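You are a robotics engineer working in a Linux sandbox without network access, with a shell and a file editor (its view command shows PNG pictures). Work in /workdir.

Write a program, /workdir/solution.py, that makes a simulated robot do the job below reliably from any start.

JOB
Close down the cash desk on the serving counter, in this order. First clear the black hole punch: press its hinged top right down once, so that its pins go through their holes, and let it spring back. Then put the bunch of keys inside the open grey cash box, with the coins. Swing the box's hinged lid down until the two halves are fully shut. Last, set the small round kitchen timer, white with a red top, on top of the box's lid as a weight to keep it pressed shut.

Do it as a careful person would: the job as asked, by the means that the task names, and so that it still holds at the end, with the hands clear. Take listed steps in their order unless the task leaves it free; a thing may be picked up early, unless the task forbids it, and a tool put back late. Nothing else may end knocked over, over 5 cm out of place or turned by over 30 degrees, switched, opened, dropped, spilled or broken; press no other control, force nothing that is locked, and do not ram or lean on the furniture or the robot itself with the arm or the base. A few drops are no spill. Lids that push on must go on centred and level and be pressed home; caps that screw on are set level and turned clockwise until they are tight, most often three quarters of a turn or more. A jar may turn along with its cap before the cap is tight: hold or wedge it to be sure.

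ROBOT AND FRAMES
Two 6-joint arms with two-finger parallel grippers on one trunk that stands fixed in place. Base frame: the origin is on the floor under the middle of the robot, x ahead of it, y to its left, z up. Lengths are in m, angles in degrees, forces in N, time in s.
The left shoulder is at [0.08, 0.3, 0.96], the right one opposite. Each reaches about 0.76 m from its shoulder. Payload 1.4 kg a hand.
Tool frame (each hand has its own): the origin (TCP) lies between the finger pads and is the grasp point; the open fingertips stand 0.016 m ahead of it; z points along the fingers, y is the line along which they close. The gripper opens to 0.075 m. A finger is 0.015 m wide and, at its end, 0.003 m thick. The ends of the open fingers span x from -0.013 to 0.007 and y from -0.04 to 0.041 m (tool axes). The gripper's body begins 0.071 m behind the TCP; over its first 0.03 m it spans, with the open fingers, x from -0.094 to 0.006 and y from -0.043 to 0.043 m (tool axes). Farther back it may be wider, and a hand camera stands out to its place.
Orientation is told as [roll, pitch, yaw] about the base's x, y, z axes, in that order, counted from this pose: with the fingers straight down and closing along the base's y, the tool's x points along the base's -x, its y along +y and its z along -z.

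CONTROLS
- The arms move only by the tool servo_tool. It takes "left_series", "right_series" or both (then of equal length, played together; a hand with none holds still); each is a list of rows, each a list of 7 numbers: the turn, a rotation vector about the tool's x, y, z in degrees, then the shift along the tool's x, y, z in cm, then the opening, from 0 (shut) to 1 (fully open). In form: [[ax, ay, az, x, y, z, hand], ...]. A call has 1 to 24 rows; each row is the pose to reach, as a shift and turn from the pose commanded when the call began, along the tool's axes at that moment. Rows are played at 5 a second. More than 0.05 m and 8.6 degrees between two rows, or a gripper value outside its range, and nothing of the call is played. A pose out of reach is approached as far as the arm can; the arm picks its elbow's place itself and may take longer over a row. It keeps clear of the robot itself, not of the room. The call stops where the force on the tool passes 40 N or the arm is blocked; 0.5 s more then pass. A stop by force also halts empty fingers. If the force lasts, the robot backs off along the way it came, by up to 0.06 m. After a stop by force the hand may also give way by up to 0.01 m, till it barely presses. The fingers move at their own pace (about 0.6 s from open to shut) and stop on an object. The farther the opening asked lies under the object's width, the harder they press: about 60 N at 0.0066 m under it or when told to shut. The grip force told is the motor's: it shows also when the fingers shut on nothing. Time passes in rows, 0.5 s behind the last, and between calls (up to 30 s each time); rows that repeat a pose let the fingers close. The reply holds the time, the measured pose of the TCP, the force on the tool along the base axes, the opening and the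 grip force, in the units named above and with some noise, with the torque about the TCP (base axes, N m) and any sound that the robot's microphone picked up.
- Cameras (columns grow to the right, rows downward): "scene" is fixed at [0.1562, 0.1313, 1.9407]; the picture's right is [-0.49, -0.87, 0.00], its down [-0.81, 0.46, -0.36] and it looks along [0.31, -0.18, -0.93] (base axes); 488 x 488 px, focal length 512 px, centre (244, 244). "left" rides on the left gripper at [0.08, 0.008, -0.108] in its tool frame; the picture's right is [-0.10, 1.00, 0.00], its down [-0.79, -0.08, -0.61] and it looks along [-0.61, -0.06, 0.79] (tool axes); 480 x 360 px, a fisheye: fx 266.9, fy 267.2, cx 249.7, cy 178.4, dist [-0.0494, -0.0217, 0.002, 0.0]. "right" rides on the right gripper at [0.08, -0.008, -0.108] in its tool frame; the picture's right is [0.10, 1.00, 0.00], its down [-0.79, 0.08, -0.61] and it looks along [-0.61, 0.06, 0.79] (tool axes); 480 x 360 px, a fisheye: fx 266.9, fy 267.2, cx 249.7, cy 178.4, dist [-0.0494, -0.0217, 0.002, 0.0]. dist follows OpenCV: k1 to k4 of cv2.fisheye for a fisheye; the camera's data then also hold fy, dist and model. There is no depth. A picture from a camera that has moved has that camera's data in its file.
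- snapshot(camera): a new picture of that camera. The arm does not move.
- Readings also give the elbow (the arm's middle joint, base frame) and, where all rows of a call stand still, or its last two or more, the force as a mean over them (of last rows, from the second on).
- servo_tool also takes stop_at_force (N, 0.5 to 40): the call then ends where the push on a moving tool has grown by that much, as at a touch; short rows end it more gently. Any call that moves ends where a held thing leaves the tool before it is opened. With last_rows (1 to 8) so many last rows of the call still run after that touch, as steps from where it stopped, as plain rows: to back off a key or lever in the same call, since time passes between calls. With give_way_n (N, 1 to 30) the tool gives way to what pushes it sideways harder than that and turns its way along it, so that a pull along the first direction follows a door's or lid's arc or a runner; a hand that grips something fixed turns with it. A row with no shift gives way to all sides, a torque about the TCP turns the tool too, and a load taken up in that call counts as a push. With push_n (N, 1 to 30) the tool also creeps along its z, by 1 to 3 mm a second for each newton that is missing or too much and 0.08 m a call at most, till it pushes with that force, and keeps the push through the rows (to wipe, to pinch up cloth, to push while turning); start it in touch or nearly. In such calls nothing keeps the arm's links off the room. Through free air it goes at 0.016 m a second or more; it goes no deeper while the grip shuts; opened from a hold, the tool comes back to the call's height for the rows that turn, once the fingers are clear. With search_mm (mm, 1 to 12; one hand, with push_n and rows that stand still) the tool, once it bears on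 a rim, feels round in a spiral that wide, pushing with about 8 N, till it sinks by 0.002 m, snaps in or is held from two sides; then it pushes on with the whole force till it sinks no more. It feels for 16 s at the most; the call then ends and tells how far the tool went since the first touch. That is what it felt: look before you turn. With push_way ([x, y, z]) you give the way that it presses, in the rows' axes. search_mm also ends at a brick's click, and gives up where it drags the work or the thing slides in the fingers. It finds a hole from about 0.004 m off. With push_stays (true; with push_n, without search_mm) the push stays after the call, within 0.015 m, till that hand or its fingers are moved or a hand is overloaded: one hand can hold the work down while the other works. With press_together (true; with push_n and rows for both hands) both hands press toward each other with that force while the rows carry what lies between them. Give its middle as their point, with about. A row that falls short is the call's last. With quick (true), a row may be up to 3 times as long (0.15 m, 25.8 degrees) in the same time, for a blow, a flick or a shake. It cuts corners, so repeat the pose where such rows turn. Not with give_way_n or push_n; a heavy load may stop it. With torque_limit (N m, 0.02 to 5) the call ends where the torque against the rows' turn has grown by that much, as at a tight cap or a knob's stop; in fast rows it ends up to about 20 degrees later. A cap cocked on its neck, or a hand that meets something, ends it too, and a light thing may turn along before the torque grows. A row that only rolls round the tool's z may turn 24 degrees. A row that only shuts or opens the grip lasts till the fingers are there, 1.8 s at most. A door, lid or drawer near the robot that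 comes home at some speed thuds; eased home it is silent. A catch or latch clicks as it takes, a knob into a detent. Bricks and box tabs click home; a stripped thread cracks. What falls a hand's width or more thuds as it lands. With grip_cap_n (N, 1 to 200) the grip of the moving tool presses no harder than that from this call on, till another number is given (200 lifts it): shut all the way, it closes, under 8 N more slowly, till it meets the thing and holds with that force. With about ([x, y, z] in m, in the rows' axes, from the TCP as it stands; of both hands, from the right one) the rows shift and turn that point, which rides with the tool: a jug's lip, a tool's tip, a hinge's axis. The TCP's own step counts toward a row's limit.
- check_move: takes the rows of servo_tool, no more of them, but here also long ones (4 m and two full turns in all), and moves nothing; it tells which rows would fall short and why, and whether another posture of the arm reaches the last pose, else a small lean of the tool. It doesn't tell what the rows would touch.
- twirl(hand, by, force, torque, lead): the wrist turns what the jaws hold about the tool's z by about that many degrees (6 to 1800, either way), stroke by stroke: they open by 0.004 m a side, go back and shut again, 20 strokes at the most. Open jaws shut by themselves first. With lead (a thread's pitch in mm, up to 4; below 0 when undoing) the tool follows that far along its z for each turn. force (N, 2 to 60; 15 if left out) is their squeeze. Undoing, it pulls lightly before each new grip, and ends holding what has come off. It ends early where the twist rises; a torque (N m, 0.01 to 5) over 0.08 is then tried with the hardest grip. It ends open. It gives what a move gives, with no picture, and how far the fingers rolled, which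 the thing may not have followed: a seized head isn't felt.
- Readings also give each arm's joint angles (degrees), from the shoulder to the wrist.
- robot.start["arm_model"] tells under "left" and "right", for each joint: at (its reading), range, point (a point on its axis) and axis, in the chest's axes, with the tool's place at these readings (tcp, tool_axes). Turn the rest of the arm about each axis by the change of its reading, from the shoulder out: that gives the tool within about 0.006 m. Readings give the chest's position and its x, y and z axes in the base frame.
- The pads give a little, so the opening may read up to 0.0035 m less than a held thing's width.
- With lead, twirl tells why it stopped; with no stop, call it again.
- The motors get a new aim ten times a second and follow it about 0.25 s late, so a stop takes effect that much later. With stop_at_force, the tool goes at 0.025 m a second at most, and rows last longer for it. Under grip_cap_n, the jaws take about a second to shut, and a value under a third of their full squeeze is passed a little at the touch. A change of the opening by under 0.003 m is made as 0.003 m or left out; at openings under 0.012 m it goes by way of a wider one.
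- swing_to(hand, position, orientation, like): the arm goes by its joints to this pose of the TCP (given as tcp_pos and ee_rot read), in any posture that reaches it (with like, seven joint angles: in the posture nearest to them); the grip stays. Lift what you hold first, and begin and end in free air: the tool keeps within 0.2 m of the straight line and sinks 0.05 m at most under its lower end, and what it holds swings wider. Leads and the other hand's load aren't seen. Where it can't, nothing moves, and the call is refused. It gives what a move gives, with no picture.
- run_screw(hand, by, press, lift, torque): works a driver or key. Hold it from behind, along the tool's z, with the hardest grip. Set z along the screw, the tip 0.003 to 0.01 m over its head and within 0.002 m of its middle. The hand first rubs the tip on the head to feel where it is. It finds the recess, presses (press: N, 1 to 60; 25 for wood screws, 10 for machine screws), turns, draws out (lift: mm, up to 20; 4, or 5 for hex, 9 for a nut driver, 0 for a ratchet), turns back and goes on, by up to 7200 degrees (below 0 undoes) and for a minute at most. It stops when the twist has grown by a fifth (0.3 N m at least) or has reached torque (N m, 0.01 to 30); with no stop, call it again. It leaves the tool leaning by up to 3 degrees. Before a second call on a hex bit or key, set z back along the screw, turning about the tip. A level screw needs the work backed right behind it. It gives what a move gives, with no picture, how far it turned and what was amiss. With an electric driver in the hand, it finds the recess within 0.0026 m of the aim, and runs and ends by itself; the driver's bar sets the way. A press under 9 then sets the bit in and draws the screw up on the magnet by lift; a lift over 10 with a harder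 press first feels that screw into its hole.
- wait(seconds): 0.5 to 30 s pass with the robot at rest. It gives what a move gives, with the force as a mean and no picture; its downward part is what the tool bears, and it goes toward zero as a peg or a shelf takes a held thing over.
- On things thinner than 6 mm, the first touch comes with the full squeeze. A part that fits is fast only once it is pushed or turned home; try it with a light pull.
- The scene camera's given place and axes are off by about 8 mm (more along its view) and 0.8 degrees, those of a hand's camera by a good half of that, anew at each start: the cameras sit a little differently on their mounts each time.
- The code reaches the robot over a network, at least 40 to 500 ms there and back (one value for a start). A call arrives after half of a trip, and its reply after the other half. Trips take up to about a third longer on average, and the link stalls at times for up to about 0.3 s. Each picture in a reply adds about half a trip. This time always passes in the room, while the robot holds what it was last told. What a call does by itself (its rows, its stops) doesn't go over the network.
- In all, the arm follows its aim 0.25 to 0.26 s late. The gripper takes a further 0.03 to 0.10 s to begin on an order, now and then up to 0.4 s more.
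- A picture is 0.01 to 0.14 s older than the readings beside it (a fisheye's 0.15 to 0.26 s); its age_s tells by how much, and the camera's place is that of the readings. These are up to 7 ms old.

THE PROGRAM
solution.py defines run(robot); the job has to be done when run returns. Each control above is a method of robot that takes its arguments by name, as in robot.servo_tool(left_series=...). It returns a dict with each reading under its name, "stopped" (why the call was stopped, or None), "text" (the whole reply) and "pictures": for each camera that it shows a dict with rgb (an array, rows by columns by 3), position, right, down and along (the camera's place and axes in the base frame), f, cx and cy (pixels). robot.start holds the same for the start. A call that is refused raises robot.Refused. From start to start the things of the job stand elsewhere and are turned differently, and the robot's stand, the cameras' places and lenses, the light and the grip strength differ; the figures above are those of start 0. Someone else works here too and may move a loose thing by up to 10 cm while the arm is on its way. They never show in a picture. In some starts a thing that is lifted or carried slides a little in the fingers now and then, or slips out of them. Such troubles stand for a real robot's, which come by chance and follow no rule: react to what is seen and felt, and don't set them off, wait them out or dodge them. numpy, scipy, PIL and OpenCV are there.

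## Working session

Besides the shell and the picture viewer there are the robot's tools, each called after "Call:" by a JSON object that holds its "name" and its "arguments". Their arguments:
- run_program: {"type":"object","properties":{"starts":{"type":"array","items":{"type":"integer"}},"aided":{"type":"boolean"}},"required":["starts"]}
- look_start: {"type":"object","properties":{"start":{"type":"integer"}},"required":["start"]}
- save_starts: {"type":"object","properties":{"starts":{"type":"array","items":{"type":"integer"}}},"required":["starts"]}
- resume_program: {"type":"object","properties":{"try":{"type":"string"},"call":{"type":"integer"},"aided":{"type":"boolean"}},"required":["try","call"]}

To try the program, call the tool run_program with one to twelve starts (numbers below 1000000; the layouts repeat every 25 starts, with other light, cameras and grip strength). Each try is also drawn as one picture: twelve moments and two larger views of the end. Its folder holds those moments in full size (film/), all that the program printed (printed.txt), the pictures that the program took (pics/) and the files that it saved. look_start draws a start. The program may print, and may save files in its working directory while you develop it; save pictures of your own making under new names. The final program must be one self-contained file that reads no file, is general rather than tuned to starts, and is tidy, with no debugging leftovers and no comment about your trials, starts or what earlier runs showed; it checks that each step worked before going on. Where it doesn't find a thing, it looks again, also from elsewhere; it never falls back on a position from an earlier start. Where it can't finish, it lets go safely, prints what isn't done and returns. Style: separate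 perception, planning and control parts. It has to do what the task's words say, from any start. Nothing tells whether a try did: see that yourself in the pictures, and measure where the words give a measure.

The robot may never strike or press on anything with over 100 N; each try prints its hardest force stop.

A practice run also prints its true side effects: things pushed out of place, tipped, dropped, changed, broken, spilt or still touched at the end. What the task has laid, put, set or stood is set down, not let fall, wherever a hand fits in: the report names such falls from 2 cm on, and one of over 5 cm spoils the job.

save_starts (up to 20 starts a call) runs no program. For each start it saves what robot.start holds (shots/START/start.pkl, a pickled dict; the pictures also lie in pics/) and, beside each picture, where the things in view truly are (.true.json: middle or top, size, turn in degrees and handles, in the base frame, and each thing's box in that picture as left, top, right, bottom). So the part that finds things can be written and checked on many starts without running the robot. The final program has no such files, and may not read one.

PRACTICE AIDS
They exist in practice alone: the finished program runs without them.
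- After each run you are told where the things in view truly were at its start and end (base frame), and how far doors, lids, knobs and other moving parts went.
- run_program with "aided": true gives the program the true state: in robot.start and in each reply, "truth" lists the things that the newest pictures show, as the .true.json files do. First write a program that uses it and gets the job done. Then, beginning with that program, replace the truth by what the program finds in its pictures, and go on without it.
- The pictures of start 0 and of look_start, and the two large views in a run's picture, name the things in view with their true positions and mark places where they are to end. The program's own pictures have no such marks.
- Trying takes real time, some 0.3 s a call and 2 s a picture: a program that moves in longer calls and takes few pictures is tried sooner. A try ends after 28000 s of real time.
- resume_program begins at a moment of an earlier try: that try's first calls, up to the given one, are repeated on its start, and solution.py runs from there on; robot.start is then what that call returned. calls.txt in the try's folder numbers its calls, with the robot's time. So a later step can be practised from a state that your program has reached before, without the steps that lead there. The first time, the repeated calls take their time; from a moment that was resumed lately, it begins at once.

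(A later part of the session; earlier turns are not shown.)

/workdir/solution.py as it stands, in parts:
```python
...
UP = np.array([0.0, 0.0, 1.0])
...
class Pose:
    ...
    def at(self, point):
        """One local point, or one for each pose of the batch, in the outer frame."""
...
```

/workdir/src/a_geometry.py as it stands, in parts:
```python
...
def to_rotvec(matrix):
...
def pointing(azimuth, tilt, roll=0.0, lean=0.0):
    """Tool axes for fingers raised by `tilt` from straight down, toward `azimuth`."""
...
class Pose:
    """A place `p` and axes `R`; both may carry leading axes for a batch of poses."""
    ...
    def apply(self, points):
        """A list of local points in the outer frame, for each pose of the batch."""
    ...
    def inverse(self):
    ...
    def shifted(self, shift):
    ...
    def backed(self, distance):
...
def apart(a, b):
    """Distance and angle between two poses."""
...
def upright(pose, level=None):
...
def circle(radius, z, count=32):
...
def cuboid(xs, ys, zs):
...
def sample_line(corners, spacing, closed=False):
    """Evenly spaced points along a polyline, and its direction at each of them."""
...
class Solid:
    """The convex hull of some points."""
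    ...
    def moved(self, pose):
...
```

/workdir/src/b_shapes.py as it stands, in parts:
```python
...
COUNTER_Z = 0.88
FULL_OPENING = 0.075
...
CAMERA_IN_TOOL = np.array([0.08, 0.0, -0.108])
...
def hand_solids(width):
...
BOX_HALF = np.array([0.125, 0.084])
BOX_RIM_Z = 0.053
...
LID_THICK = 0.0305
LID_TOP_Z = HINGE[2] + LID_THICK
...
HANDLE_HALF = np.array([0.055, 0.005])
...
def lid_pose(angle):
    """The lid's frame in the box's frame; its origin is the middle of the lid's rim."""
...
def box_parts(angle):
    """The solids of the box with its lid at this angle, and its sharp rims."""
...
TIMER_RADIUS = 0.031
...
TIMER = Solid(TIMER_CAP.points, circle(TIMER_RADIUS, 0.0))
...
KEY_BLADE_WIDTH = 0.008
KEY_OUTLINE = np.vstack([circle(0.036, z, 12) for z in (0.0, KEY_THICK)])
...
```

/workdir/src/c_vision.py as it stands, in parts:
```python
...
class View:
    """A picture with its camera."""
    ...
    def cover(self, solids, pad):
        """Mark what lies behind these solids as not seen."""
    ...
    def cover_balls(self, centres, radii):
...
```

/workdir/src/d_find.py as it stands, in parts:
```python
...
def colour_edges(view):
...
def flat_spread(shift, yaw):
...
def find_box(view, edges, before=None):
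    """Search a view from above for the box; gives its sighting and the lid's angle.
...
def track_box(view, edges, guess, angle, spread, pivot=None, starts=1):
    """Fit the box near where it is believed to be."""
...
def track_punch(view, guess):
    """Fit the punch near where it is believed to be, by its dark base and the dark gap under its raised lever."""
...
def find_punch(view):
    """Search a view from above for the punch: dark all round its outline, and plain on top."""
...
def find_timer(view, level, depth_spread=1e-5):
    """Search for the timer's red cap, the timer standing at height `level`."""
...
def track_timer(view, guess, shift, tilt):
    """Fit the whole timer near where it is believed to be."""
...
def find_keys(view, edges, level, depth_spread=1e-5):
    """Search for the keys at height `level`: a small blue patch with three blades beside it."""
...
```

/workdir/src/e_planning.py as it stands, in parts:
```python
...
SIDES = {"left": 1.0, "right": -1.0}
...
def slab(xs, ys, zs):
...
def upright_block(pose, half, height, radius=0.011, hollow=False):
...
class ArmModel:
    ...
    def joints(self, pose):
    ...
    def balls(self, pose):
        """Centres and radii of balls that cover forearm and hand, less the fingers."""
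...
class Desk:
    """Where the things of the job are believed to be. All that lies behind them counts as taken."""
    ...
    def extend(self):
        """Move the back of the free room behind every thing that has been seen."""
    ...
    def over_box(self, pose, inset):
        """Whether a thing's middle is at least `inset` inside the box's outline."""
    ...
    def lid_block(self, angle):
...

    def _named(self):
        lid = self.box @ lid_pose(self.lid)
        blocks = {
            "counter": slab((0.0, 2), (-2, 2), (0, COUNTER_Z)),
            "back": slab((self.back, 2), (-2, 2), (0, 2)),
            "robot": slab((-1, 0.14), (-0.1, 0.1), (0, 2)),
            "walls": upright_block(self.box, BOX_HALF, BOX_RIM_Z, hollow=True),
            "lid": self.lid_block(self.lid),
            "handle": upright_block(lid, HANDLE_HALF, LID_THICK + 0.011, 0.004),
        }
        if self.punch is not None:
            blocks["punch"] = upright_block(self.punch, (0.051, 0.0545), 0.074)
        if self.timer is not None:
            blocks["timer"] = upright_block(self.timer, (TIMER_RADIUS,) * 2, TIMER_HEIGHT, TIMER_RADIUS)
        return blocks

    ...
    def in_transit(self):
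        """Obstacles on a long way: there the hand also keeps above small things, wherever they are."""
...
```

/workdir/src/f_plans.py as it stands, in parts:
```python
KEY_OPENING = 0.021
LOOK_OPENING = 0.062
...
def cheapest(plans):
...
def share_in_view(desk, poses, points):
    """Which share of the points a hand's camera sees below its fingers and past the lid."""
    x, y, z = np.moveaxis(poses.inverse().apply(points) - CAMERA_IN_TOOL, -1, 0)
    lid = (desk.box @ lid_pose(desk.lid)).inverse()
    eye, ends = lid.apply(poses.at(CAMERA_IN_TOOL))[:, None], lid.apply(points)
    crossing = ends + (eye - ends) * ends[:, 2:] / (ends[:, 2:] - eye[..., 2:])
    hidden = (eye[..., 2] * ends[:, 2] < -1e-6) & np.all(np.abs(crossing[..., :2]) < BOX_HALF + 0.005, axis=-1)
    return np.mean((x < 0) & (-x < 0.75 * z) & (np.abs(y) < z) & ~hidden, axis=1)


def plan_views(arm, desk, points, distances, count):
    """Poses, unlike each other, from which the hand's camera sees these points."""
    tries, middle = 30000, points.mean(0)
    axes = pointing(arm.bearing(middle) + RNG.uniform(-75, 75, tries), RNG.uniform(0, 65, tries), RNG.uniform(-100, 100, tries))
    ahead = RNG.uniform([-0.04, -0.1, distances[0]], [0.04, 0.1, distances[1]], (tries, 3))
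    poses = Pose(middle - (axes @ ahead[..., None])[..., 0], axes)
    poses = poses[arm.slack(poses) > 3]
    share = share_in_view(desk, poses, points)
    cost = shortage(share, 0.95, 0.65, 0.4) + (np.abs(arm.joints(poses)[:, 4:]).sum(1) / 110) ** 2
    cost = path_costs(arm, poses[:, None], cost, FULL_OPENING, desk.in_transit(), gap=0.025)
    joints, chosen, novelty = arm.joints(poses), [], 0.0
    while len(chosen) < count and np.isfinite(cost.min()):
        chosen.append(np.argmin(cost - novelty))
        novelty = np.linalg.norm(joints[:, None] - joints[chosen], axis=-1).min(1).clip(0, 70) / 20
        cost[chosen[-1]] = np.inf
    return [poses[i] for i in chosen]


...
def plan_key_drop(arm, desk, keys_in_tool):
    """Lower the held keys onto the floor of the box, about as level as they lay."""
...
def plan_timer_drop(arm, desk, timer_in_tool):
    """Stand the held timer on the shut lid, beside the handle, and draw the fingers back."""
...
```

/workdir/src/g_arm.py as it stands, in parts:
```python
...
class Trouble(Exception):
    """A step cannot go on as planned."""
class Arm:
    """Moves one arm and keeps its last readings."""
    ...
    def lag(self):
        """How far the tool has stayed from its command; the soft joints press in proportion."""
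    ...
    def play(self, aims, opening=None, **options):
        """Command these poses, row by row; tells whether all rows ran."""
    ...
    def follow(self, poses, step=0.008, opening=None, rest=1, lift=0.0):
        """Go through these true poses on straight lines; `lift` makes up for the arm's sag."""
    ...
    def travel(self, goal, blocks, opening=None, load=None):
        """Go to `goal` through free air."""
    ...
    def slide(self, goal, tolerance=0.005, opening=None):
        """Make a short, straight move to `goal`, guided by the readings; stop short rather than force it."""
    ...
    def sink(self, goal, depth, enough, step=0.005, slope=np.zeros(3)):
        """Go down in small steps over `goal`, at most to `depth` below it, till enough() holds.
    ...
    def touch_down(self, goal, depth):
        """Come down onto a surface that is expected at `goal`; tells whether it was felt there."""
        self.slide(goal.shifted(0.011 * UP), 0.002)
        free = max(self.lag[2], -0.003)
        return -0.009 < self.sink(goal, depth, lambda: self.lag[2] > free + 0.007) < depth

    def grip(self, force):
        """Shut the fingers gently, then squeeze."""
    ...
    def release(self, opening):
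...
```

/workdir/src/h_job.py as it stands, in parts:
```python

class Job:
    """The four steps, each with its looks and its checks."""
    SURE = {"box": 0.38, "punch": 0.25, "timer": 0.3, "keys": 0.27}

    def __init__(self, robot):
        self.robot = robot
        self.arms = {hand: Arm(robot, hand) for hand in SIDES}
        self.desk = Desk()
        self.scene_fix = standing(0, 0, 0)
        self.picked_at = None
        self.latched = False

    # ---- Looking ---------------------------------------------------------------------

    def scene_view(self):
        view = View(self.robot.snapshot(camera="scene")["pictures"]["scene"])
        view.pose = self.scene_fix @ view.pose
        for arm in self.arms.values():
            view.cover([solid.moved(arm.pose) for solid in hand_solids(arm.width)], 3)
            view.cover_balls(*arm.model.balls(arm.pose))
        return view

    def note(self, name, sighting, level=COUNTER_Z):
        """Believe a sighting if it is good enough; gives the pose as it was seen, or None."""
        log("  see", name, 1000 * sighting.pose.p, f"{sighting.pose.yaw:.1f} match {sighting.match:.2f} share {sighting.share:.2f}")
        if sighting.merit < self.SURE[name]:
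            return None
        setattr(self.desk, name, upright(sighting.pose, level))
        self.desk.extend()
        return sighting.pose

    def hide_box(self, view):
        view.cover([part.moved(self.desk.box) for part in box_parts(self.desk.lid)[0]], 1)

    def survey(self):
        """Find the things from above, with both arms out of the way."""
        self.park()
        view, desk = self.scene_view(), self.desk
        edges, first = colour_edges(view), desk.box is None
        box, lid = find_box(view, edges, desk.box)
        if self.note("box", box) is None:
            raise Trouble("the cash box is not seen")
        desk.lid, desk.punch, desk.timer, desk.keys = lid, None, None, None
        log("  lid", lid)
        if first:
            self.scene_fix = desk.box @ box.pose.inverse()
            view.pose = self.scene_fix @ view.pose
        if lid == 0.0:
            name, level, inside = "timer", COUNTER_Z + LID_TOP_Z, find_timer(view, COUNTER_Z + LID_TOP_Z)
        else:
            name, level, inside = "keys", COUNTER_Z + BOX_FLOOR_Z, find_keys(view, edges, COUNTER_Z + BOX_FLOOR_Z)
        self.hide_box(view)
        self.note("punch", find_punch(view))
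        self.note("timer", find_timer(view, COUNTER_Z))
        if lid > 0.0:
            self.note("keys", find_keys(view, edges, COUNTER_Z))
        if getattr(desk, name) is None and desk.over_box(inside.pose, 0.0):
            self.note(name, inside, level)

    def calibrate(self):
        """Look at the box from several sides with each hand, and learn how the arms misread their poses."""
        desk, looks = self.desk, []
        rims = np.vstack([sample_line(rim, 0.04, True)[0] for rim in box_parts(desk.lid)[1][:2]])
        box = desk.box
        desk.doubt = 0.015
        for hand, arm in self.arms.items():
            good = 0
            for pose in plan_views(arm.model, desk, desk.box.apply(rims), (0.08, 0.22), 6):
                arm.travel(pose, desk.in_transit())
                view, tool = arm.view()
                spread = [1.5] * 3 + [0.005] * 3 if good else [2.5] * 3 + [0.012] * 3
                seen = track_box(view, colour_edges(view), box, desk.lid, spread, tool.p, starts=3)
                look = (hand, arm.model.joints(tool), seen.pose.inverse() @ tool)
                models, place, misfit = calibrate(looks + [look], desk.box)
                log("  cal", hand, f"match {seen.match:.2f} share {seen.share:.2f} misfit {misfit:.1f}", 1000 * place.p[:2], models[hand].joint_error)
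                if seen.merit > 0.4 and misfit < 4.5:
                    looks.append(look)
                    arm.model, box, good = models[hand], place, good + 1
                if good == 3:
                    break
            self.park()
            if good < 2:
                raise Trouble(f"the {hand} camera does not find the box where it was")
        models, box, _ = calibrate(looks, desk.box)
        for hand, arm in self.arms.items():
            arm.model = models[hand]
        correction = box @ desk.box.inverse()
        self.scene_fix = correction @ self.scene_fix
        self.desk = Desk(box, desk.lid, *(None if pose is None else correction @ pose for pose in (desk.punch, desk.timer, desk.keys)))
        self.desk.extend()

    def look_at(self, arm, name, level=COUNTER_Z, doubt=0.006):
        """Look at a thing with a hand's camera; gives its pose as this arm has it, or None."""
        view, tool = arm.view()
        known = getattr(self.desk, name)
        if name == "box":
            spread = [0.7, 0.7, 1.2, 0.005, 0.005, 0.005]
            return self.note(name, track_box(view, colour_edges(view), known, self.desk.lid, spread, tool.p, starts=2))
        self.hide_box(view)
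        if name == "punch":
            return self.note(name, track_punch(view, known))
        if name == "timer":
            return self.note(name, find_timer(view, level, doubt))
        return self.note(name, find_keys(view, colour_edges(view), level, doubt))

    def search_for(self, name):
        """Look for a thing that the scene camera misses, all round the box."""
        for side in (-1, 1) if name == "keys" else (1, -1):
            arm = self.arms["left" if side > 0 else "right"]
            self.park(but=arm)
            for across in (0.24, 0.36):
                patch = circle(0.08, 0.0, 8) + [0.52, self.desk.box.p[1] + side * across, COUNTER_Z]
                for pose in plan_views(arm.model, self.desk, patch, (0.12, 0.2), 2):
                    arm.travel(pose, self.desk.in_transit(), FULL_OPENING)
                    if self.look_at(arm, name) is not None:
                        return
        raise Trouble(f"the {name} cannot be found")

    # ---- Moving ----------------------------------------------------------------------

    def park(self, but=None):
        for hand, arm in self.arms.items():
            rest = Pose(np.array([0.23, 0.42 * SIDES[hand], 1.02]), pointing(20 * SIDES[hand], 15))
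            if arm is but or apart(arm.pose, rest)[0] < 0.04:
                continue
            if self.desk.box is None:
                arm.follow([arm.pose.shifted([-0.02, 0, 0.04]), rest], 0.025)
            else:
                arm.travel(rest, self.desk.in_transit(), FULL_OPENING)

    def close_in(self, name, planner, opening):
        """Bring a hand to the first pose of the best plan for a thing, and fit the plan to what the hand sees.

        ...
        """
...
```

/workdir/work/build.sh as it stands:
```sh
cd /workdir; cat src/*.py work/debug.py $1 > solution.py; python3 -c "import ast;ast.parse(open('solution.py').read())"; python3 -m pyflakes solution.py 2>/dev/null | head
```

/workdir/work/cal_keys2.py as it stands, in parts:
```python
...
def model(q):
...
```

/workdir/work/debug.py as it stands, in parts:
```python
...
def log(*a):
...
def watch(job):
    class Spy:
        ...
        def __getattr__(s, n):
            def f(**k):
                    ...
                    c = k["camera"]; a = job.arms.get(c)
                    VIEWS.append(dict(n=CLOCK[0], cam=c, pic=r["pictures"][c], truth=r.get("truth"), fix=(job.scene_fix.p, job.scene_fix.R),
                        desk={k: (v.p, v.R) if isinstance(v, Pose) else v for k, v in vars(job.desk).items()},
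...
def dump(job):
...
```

```bash
cd /workdir; python3 - <<'EOF'
import sys; sys.path.insert(0,'work'); from ed import *
sub('src/g_arm.py','''        free = max(self.lag[2], -0.003)
        return -0.009 < self.sink(goal, depth, lambda: self.lag[2] > free + 0.007) < depth
''','''        borne = max(self.lag[2] + 0.006, 0.009)
        return -0.009 < self.sink(goal, depth, lambda: self.lag[2] > borne) < depth
''')
cut('src/e_planning.py','    def _named(self):','        if self.punch is not None:','''    def _named(self):
        blocks = {"counter": slab((0.0, 2), (-2, 2), (0, COUNTER_Z)),
                  "back": slab((self.back, 2), (-2, 2), (0, 2)),
                  "robot": slab((-1, 0.14), (-0.1, 0.1), (0, 2))}
        if self.box is None:
            blocks["unknown"] = slab((0.34, 2), (-2, 2), (0, COUNTER_Z + 0.24))
        else:
            blocks["walls"] = upright_block(self.box, BOX_HALF, BOX_RIM_Z, hollow=True)
            blocks["lid"] = self.lid_block(self.lid)
            blocks["handle"] = upright_block(self.box @ lid_pose(self.lid), HANDLE_HALF, LID_THICK + 0.011, 0.004)
''')
cut('src/f_plans.py','    lid = (desk.box @ lid_pose(desk.lid)).inverse()','def plan_views','''    seen = (x < 0) & (-x < 0.75 * z) & (np.abs(y) < z)
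    if desk.box is not None:
        lid = (desk.box @ lid_pose(desk.lid)).inverse()
        eye, ends = lid.apply(poses.at(CAMERA_IN_TOOL))[:, None], lid.apply(points)
        crossing = ends + (eye - ends) * ends[:, 2:] / (ends[:, 2:] - eye[..., 2:])
        seen &= (eye[..., 2] * ends[:, 2] > -1e-6) | np.any(np.abs(crossing[..., :2]) > BOX_HALF + 0.005, axis=-1)
    return seen.mean(1)


''')
open('src/h_job.py','w').write('''

class Job:
    """The steps of the job, each with its looks and its checks."""
    SURE = {"box": 0.38, "punch": 0.25, "timer": 0.3, "keys": 0.29}

    def __init__(self, robot):
        self.robot = robot
        self.arms = {hand: Arm(robot, hand) for hand in SIDES}
        self.desk = Desk()
        self.scene_fix = None
        self.picked_at = None
        self.latched = False

    # ---- Looking ---------------------------------------------------------------------

    def scene_view(self):
        view = View(self.robot.snapshot(camera="scene")["pictures"]["scene"])
        if self.scene_fix is not None:
            view.pose = self.scene_fix @ view.pose
        for arm in self.arms.values():
            view.cover([solid.moved(arm.pose) for solid in hand_solids(arm.width)], 3)
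            view.cover_balls(*arm.model.balls(arm.pose))
        return view

    def sure(self, name, sighting):
        log("  see", name, 1000 * sighting.pose.p, f"{sighting.pose.yaw:.1f} match {sighting.match:.2f} share {sighting.share:.2f}")
        return sighting.merit >= self.SURE[name]

    def spot(self, name, view, doubt=1e-5):
        """Search a whole view for a thing and note its place; gives its pose as seen, or None."""
        desk, level = self.desk, COUNTER_Z
        if name == "box":
            sighting, lid = find_box(view, colour_edges(view), desk.box)
            desk.lid = lid if sighting.merit >= self.SURE[name] else desk.lid
        elif name == "punch":
            sighting = find_punch(view)
        elif name == "keys":
            sighting = find_keys(view, colour_edges(view), level, doubt)
        else:
            level = COUNTER_Z + LID_TOP_Z
            sighting = find_timer(view, level, doubt)
            if desk.lid > 0.0 or not desk.over_box(sighting.pose, 0.015):
                level = COUNTER_Z
                sighting = find_timer(view, level, doubt)
        if not self.sure(name, sighting):
            return None
        setattr(desk, name, upright(sighting.pose, level))
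        desk.extend()
        return sighting.pose

    def survey(self):
        """Find the things from above, with both arms out of the way."""
        self.park()
        view, desk = self.scene_view(), self.desk
        box = self.spot("box", view)
        if box is None:
            self.search_for("box")
        elif self.scene_fix is None:
            self.scene_fix = desk.box @ box.inverse()
            view.pose = self.scene_fix @ view.pose
        log("  lid", desk.lid)
        desk.timer = desk.keys = None
        self.spot("timer", view)
        if desk.lid > 0.0:
            self.spot("keys", view)
        view.cover([part.moved(desk.box) for part in box_parts(desk.lid)[0]], 1)
        self.spot("punch", view)

    def search_for(self, name):
        """Look over the counter with the hands' cameras for a thing that the scene camera misses."""
        for y in (-0.35, -0.5, -0.2, -0.05, 0.1, 0.25, 0.4)[::-1 if name in ("punch", "timer") else 1]:
            arm = self.arms["left" if y > 0 else "right"]
            patch = circle(0.09, 0.0, 8) + [0.53, y, COUNTER_Z]
            for pose in plan_views(arm.model, self.desk, patch, (0.22, 0.36) if name == "box" else (0.12, 0.24), 2):
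                self.park(but=arm)
                arm.travel(pose, self.desk.in_transit(), FULL_OPENING)
                if self.spot(name, arm.view()[0], 0.006) is not None:
                    return
        raise Trouble(f"the {name} cannot be found")

    def calibrate(self):
        """Look at the box from several sides with each hand, and learn how the arms misread their poses."""
        desk, looks = self.desk, []
        rims = np.vstack([sample_line(rim, 0.04, True)[0] for rim in box_parts(desk.lid)[1][:2]])
        box = desk.box
        desk.doubt = 0.015
        for hand, arm in self.arms.items():
            good = 0
            self.park(but=arm)
            for pose in plan_views(arm.model, desk, desk.box.apply(rims), (0.08, 0.22), 6):
                arm.travel(pose, desk.in_transit())
                view, tool = arm.view()
                spread = [1.5] * 3 + [0.005] * 3 if good else [2.5] * 3 + [0.012] * 3
                seen = track_box(view, colour_edges(view), box, desk.lid, spread, tool.p, starts=3)
                look = (hand, arm.model.joints(tool), seen.pose.inverse() @ tool)
                models, place, misfit = calibrate(looks + [look], desk.box)
                log("  cal", hand, f"match {seen.match:.2f} share {seen.share:.2f} misfit {misfit:.1f}", 1000 * place.p[:2], models[hand].joint_error)
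                if seen.merit > self.SURE["box"] and misfit < 4.5:
                    looks.append(look)
                    arm.model, box, good = models[hand], place, good + 1
                if good == 3:
                    break
            if good < 2:
                raise Trouble(f"the {hand} camera does not find the box where it was")
        models, box, _ = calibrate(looks, desk.box)
        for hand, arm in self.arms.items():
            arm.model = models[hand]
        correction = box @ desk.box.inverse()
        if self.scene_fix is not None:
            self.scene_fix = correction @ self.scene_fix
        self.desk = Desk(box, desk.lid, *(None if pose is None else correction @ pose for pose in (desk.punch, desk.timer, desk.keys)))
        self.desk.extend()

    def look_at_box(self, arm, load=None):
        """The box's pose as this arm has it. Where its camera sees too little, the scene camera has to agree."""
        desk = self.desk
        view, tool = arm.view()
        if load is not None:
            view.cover([Solid(tool.apply(load))], 4)
        sighting = track_box(view, colour_edges(view), desk.box, desk.lid, [0.7, 0.7, 1.2, 0.005, 0.005, 0.005], tool.p, starts=2)
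        near = apart(sighting.pose @ desk.box.inverse() @ tool, tool)[0] < 0.02
        if not (self.sure("box", sighting) and near):
            view = self.scene_view()
            above = track_box(view, colour_edges(view), desk.box, desk.lid, flat_spread(0.004, 1.0))
            if not self.sure("box", above) or apart(above.pose, desk.box)[0] > 0.008:
                raise Trouble("the cash box is not where it was")
        return sighting.pose if near and sighting.merit > 0.25 else desk.box

    def look_at(self, arm, name, believed):
        """A thing's pose as this arm has it."""
        if name == "box":
            return self.look_at_box(arm)
        view, _ = arm.view()
        if name == "keys":
            sighting = find_keys(view, colour_edges(view), believed.p[2], 0.004)
        else:
            sighting = track_punch(view, believed) if name == "punch" else track_timer(view, believed, 0.006, 0.01)
        if not self.sure(name, sighting):
            raise Trouble(f"the hand does not see the {name} as expected")
        return sighting.pose

    def look_at_held_timer(self, arm, believed):
        """How the timer sits in the fingers now."""
        view, tool = arm.view()
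        sighting = track_timer(view, tool @ believed, 0.005, 5.0)
        log("  held", 1000 * (tool.inverse() @ sighting.pose).p, to_rotvec(sighting.pose.R)[:2], arm.width, 1000 * arm.lag)
        if not self.sure("timer", sighting):
            raise Trouble("the timer is not seen in the fingers")
        return tool.inverse() @ sighting.pose

    # ---- Moving ----------------------------------------------------------------------

    def park(self, but=None):
        for hand, arm in self.arms.items():
            rest = Pose(np.array([0.23, 0.42 * SIDES[hand], 1.02]), pointing(20 * SIDES[hand], 15))
            if arm is but or apart(arm.pose, rest)[0] < 0.04:
                continue
            if arm.reply is self.robot.start:
                arm.follow([arm.pose.shifted([-0.02, 0, 0.04]), rest], 0.025)
            else:
                arm.travel(rest, self.desk.in_transit(), FULL_OPENING)

    def close_in(self, name, planner, opening):
        """Bring a hand to the first pose of the best plan for a thing, and look at the thing from there.

        Gives the arm, the thing's pose as seen and the plan's poses in the thing's frame.
        """
        if getattr(self.desk, name) is None:
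            self.search_for(name)
        for _ in range(4):
            plan = cheapest(planner(arm.model, self.desk) for arm in self.arms.values())
            if plan.poses is None:
                raise Trouble(f"no hand can get at the {name}")
            arm, believed = self.arms[plan.hand], getattr(self.desk, name)
            log("  plan", name, plan.hand, f"cost {plan.cost:.1f}", arm.model.joints(plan.poses[-1]))
            self.park(but=arm)
            arm.travel(plan.poses[0], self.desk.in_transit(), opening)
            seen = self.look_at(arm, name, believed)
            shift, swing = apart(upright(seen, believed.p[2]), believed)
            if name == "box" or (shift < 0.012 and swing < 8):
                return arm, seen, believed.inverse() @ plan.poses
            setattr(self.desk, name, upright(seen, believed.p[2]))
            self.desk.extend()
        raise Trouble(f"the place of the {name} keeps changing")

    def pick_up(self, arm, force, width, height):
        """Grip what is between the fingers, check that it is as wide as it should be, and lift it."""
        opening, place = arm.opening, arm.pose
        arm.grip(force)
        log("  grip", arm.width)
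        if abs(arm.width - width) > 0.0035:
            arm.release(opening)
            raise Trouble("the fingers have not got the right hold")
        self.picked_at = place
        arm.slide(place.shifted(height * UP))

    def carry_to_box(self, arm, plan, load):
        """Take the held thing to the plan's first pose; gives the plan's poses fitted to the box as seen from there."""
        if plan.poses is None:
            raise Trouble("there is no room to set the load down")
        arm.travel(plan.poses[0], self.desk.in_transit(), load=load)
        if not arm.holding:
            raise Trouble("the fingers have lost their load")
        return self.look_at_box(arm, load) @ self.desk.box.inverse() @ plan.poses

    def recover(self):
        """Put back what a hand still holds, draw both hands clear and look at the desk again."""
        for arm in self.arms.values():
            if arm.holding:
                arm.travel(self.picked_at.shifted(0.03 * UP), self.desk.in_transit(), load=cuboid((-0.03, 0.03), (-0.03, 0.03), (0.02,)))
                arm.touch_down(self.picked_at, 0.015)
                arm.release(min(arm.width + 0.013, FULL_OPENING))
            if arm.pose.p[0] > 0.33 and arm.pose.p[2] < COUNTER_Z + 0.06:
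                arm.follow([arm.pose.shifted(0.008 * UP).backed(0.04)])
        self.survey()

    # ---- The steps -------------------------------------------------------------------

    def get_ready(self):
        self.survey()
        self.calibrate()
        for name in ("punch", "timer"):
            if getattr(self.desk, name) is None:
                self.search_for(name)

    def clear_punch(self):
        arm, punch, poses = self.close_in("punch", plan_punch_press, 0.0)
        above, over, touch, pressed = punch @ poses
        arm.slide(over, 0.002)
        arm.heard = ""

        def at_its_stop():
            return "thud" in arm.heard and touch.p[2] - arm.pose.p[2] > 0.014

        stroke = pressed.p - touch.p
        depth = arm.sink(touch, 0.029, lambda: at_its_stop() or arm.force > 35, 0.009, stroke / -stroke[2])
        went_down = at_its_stop() or depth > 0.026
        if at_its_stop() and arm.force < 28:
            arm.play([arm.aim.shifted(-0.006 * UP)] * 2)
        arm.follow([over, above])
        if not went_down:
            raise Trouble("the punch's top has not gone right down")

    def stow_keys(self):
        if self.desk.keys is None:
            self.search_for("keys")
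        if self.desk.over_box(self.desk.keys, 0.0):
            return
        arm, keys, (_, near, over, grasp) = self.close_in("keys", plan_key_grasp, LOOK_OPENING)
        arm.slide(keys @ near)
        keys = self.look_at(arm, "keys", keys)
        shift, swing = apart(arm.pose, keys @ near)
        if shift > 0.015 or swing > 10:
            raise Trouble("the keys have moved")
        arm.slide(keys @ over, opening=KEY_OPENING)
        if not arm.touch_down(keys @ grasp, 0.014):
            raise Trouble("the fingers do not find the counter")
        self.pick_up(arm, 30, KEY_BLADE_WIDTH, 0.025)
        plan = plan_key_drop(arm.model, self.desk, grasp.inverse())
        above, over, down = self.carry_to_box(arm, plan, grasp.inverse().apply(KEY_OUTLINE))
        arm.slide(over)
        arm.touch_down(down, 0.006)
        log("  release", arm.width, 1000 * (arm.pose.p - down.p))
        if arm.holding and arm.pose.p[2] > down.p[2] + 0.02:
            raise Trouble("the keys do not reach the box's floor")
        arm.release(KEY_OPENING)
        arm.follow([arm.pose.shifted(0.015 * UP), over, above])
        arm.release(LOOK_OPENING)
        if not self.desk.over_box(self.spot("keys", arm.view()[0], 0.006), 0.0):
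            raise Trouble("the keys are not seen in the box")

    def swing_lid(self):
        if self.desk.lid == 0.0:
            return
        arm, box, poses = self.close_in("box", plan_lid_swing, FULL_OPENING)
        poses = box @ poses
        arm.heard = ""
        arm.slide(poses[1])
        arm.view()  # DEBUG
        for i in range(2, len(poses.p), 4):
            arm.follow(poses[i:i + 4], 0.008, rest=0)
            log("   lid", 1000 * arm.lag, arm.force, arm.heard)
            arm.view()  # DEBUG
        self.latched = "click" in arm.heard
        self.desk.lid = 0.0
        self.survey()
        if self.desk.lid > 0.0:
            raise Trouble("the lid has stayed up")

    def latch_lid(self):
        if self.latched:
            return
        arm, box, poses = self.close_in("box", plan_lid_press, 0.0)
        above, over, touch, _ = box @ poses
        arm.slide(over)
        arm.heard = ""
        depth = arm.sink(touch, 0.02, lambda: "click" in arm.heard or arm.force > 30, 0.008)
        arm.follow([over, above])
        if "click" not in arm.heard and depth < -0.002:
            raise Trouble("the lid does not go fully shut")

    def weight_lid(self):
        if self.desk.timer is None:
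            self.search_for("timer")
        if self.desk.over_box(self.desk.timer, 0.015):
            return
        arm, timer, (_, _, grasp, _) = self.close_in("timer", plan_timer_grasp, FULL_OPENING)
        for back in (0.048, 0.0):
            goal = (timer @ grasp).backed(back)
            arm.slide(goal, 0.0025)
            timer = self.look_at(arm, "timer", timer)
            if apart(timer @ grasp.backed(back), goal)[0] > 0.012:
                raise Trouble("the timer has moved")
        held = arm.pose.inverse() @ timer
        log("  miss", 1000 * (held.p - grasp.inverse().p))
        self.pick_up(arm, 30, 2 * TIMER_RADIUS - 0.001, 0.03)
        self.desk.timer = None
        held = self.look_at_held_timer(arm, Pose(held.p * [1, 0, 1], held.R))
        poses = self.carry_to_box(arm, plan_timer_drop(arm.model, self.desk, held), held.apply(TIMER.points[::3]))
        planned, held = held, self.look_at_held_timer(arm, held)
        _, down, _, clear = poses.shifted(poses[1].at(planned.p) - poses[1].at(held.p))
        if not arm.touch_down(down, 0.015):
            raise Trouble("the timer does not find the lid")
        arm.view()  # DEBUG
        arm.release(FULL_OPENING)
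        self.desk.timer = upright(arm.pose @ held)
        arm.follow([arm.pose.shifted(0.004 * UP), clear], lift=0.004)
        self.survey()
        if not self.desk.over_box(self.desk.timer, 0.015):
            raise Trouble("the timer is not seen on the lid")


def attempt(job, step, tries=6):
    """Carry out a step, getting clear and looking again after each trouble; tells whether it was done."""
    for remaining in range(tries, -1, -1):
        try:
            if remaining < tries:
                job.recover()
            if remaining:
                step()
                return True
        except (Trouble, job.robot.Refused) as trouble:
            print(f"{step.__name__}: {trouble}")
            log("  TROUBLE", trouble)
    return False


def run(robot):
    job = Job(robot)
    watch(job)
    steps = ((job.get_ready, "finding the things"), (job.clear_punch, "clearing the punch"),
             (job.stow_keys, "putting the keys in the box"), (job.swing_lid, "swinging the lid down"),
             (job.latch_lid, "pressing the lid home"), (job.weight_lid, "setting the timer on the lid"))
    try:
        for index, (step, _) in enumerate(steps):
            log("  STEP", step.__name__)
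            if not attempt(job, step):
                print("Not done: " + "; ".join(name for _, name in steps[index:]) + ".")
                return
        print("The cash desk is closed down.")
    finally:
        dump(job)
''')
sub('work/debug.py','fix=(job.scene_fix.p, job.scene_fix.R)','fix=(np.zeros(3), np.eye(3)) if job.scene_fix is None else (job.scene_fix.p, job.scene_fix.R)')
EOF
sh work/build.sh; cd work; OMP_NUM_THREADS=1 python3 t_scene.py $(seq 0 39) | awk '{print $1,$3,"| p",$8,$9,"| t",$12,$13,"| k",$16,$17,"| kin",$20,$21}' | paste - -
```

```text
0 0.58 | p 0.47 5 | t 0.76 3 | k 0.35 3 | kin 0.35 6	1 0.56 | p 0.41 3 | t 0.67 2 | k 0.27 489 | kin 0.26 490
2 0.57 | p 0.41 4 | t 0.70 2 | k 0.45 1 | kin 0.45 4	3 0.51 | p 0.42 6 | t 0.68 4 | k 0.37 2 | kin 0.37 5
4 0.63 | p 0.43 3 | t 0.73 3 | k 0.50 2 | kin 0.50 4	5 0.53 | p 0.48 1 | t 0.59 1 | k 0.42 3 | kin 0.42 4
6 0.59 | p 0.56 4 | t 0.51 2 | k 0.42 3 | kin 0.42 5	7 0.55 | p 0.42 2 | t 0.63 1 | k 0.42 1 | kin 0.42 4
8 0.62 | p 0.44 7 | t 0.75 4 | k 0.42 2 | kin 0.43 5	9 0.62 | p 0.42 4 | t 0.72 2 | k 0.39 4 | kin 0.39 5
10 0.53 | p 0.51 2 | t 0.55 1 | k 0.45 0 | kin 0.45 4	11 0.57 | p 0.52 4 | t 0.63 1 | k 0.38 4 | kin 0.38 5
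12 0.59 | p 0.42 6 | t 0.71 4 | k 0.50 4 | kin 0.50 6	13 0.62 | p 0.42 7 | t 0.71 4 | k 0.49 1 | kin 0.49 4
14 0.60 | p 0.46 5 | t 0.57 3 | k 0.46 5 | kin 0.46 6	15 0.63 | p 0.49 3 | t 0.67 4 | k 0.45 4 | kin 0.45 6
16 0.56 | p 0.44 6 | t 0.68 4 | k 0.33 3 | kin 0.33 4	17 0.54 | p 0.43 2 | t 0.70 1 | k 0.49 2 | kin 0.49 5
18 0.55 | p 0.45 3 | t 0.58 2 | k 0.48 1 | kin 0.48 4	19 0.60 | p 0.46 3 | t 0.72 2 | k 0.38 3 | kin 0.34 5
20 0.50 | p 0.46 7 | t 0.69 4 | k 0.40 2 | kin 0.40 5	21 0.53 | p 0.46 4 | t 0.64 2 | k 0.47 1 | kin 0.47 5
22 0.61 | p 0.45 5 | t 0.71 3 | k 0.33 7 | kin 0.33 7	23 0.49 | p 0.43 6 | t 0.55 3 | k 0.45 4 | kin 0.45 6
24 0.52 | p 0.40 5 | t 0.70 4 | k 0.42 2 | kin 0.42 5	25 0.61 | p 0.42 5 | t 0.73 3 | k 0.47 3 | kin 0.46 5
26 0.59 | p 0.46 2 | t 0.69 2 | k 0.21 537 | kin 0.21 537	27 0.58 | p 0.44 6 | t 0.68 4 | k 0.25 854 | kin 0.25 851
28 0.36 | p 0.38 11 | t 0.60 10 | k 0.37 20 | kin 0.37 22	29 0.58 | p 0.43 6 | t 0.66 5 | k 0.43 1 | kin 0.42 4
30 0.58 | p 0.47 3 | t 0.60 2 | k 0.37 2 | kin 0.37 4	31 0.54 | p 0.42 4 | t 0.55 4 | k 0.36 2 | kin 0.36 5
32 0.54 | p 0.43 5 | t 0.65 2 | k 0.42 2 | kin 0.42 5	33 0.58 | p 0.47 5 | t 0.61 3 | k 0.36 2 | kin 0.36 5
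34 0.60 | p 0.44 8 | t 0.69 4 | k 0.36 4 | kin 0.36 5	35 0.57 | p 0.52 3 | t 0.57 1 | k 0.45 3 | kin 0.45 5
36 0.57 | p 0.54 9 | t 0.65 5 | k 0.35 3 | kin 0.35 5	37 0.56 | p 0.42 3 | t 0.69 2 | k 0.49 3 | kin 0.49 5
38 0.56 | p 0.46 7 | t 0.64 4 | k 0.51 3 | kin 0.51 5	39 0.61 | p 0.52 2 | t 0.57 3 | k 0.52 3 | kin 0.52 5
```

```bash
cd /workdir; ls; ls src work runs | head -120; wc -l src/*.py solution.py
```

```text
pics
runs
shots
solution.py
src
start0
work
runs:
003_start0
004_start0
005_start14
006_start14
007_start0
007_start3
008_start5
009_start5
010_start0
010_start14
010_start3
010_start5
011_start0
011_start14
011_start16
011_start3
011_start5
011_start9
012_start0
012_start14
012_start16
012_start2
012_start3
012_start5
012_start7
012_start9
013_start14
013_start16
013_start2
013_start3

src:
a_geometry.py
b_shapes.py
c_vision.py
d_find.py
e_planning.py
e_z_calibrate.py
f_plans.py
g_arm.py
h_job.py

work:
a.png
an_err.py
an_err2.py
an_err3.py
b.png
base.py
build.sh
bundle.py
cal_box.py
cal_box2.py
cal_fing.py
cal_keys.py
cal_keys2.py
cal_punch.py
cal_timer.py
cam.py
debug.py
dev.py
e1.py
e2.py
e3.py
e4.py
ed.py
err.pkl
hand1.py
hand2.py
m0.png
m1.png
m2.png
m3.png
m4.png
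mont.py
o1.txt
o2.txt
ov.py
punchview.pkl
s1.txt
s2.txt
sheet.py
t_back.py
t_k.py
t_kin.py
t_lag.py
t_lidstate.py
t_plan.py
t_punch.py
t_scene.py
t_view.py
x_keys.py
   174 src/a_geometry.py
   116 src/b_shapes.py
   129 src/c_vision.py
   216 src/d_find.py
   209 src/e_planning.py
    18 src/e_z_calibrate.py
   223 src/f_plans.py
   133 src/g_arm.py
   363 src/h_job.py
  1620 solution.py
  3201 total
```

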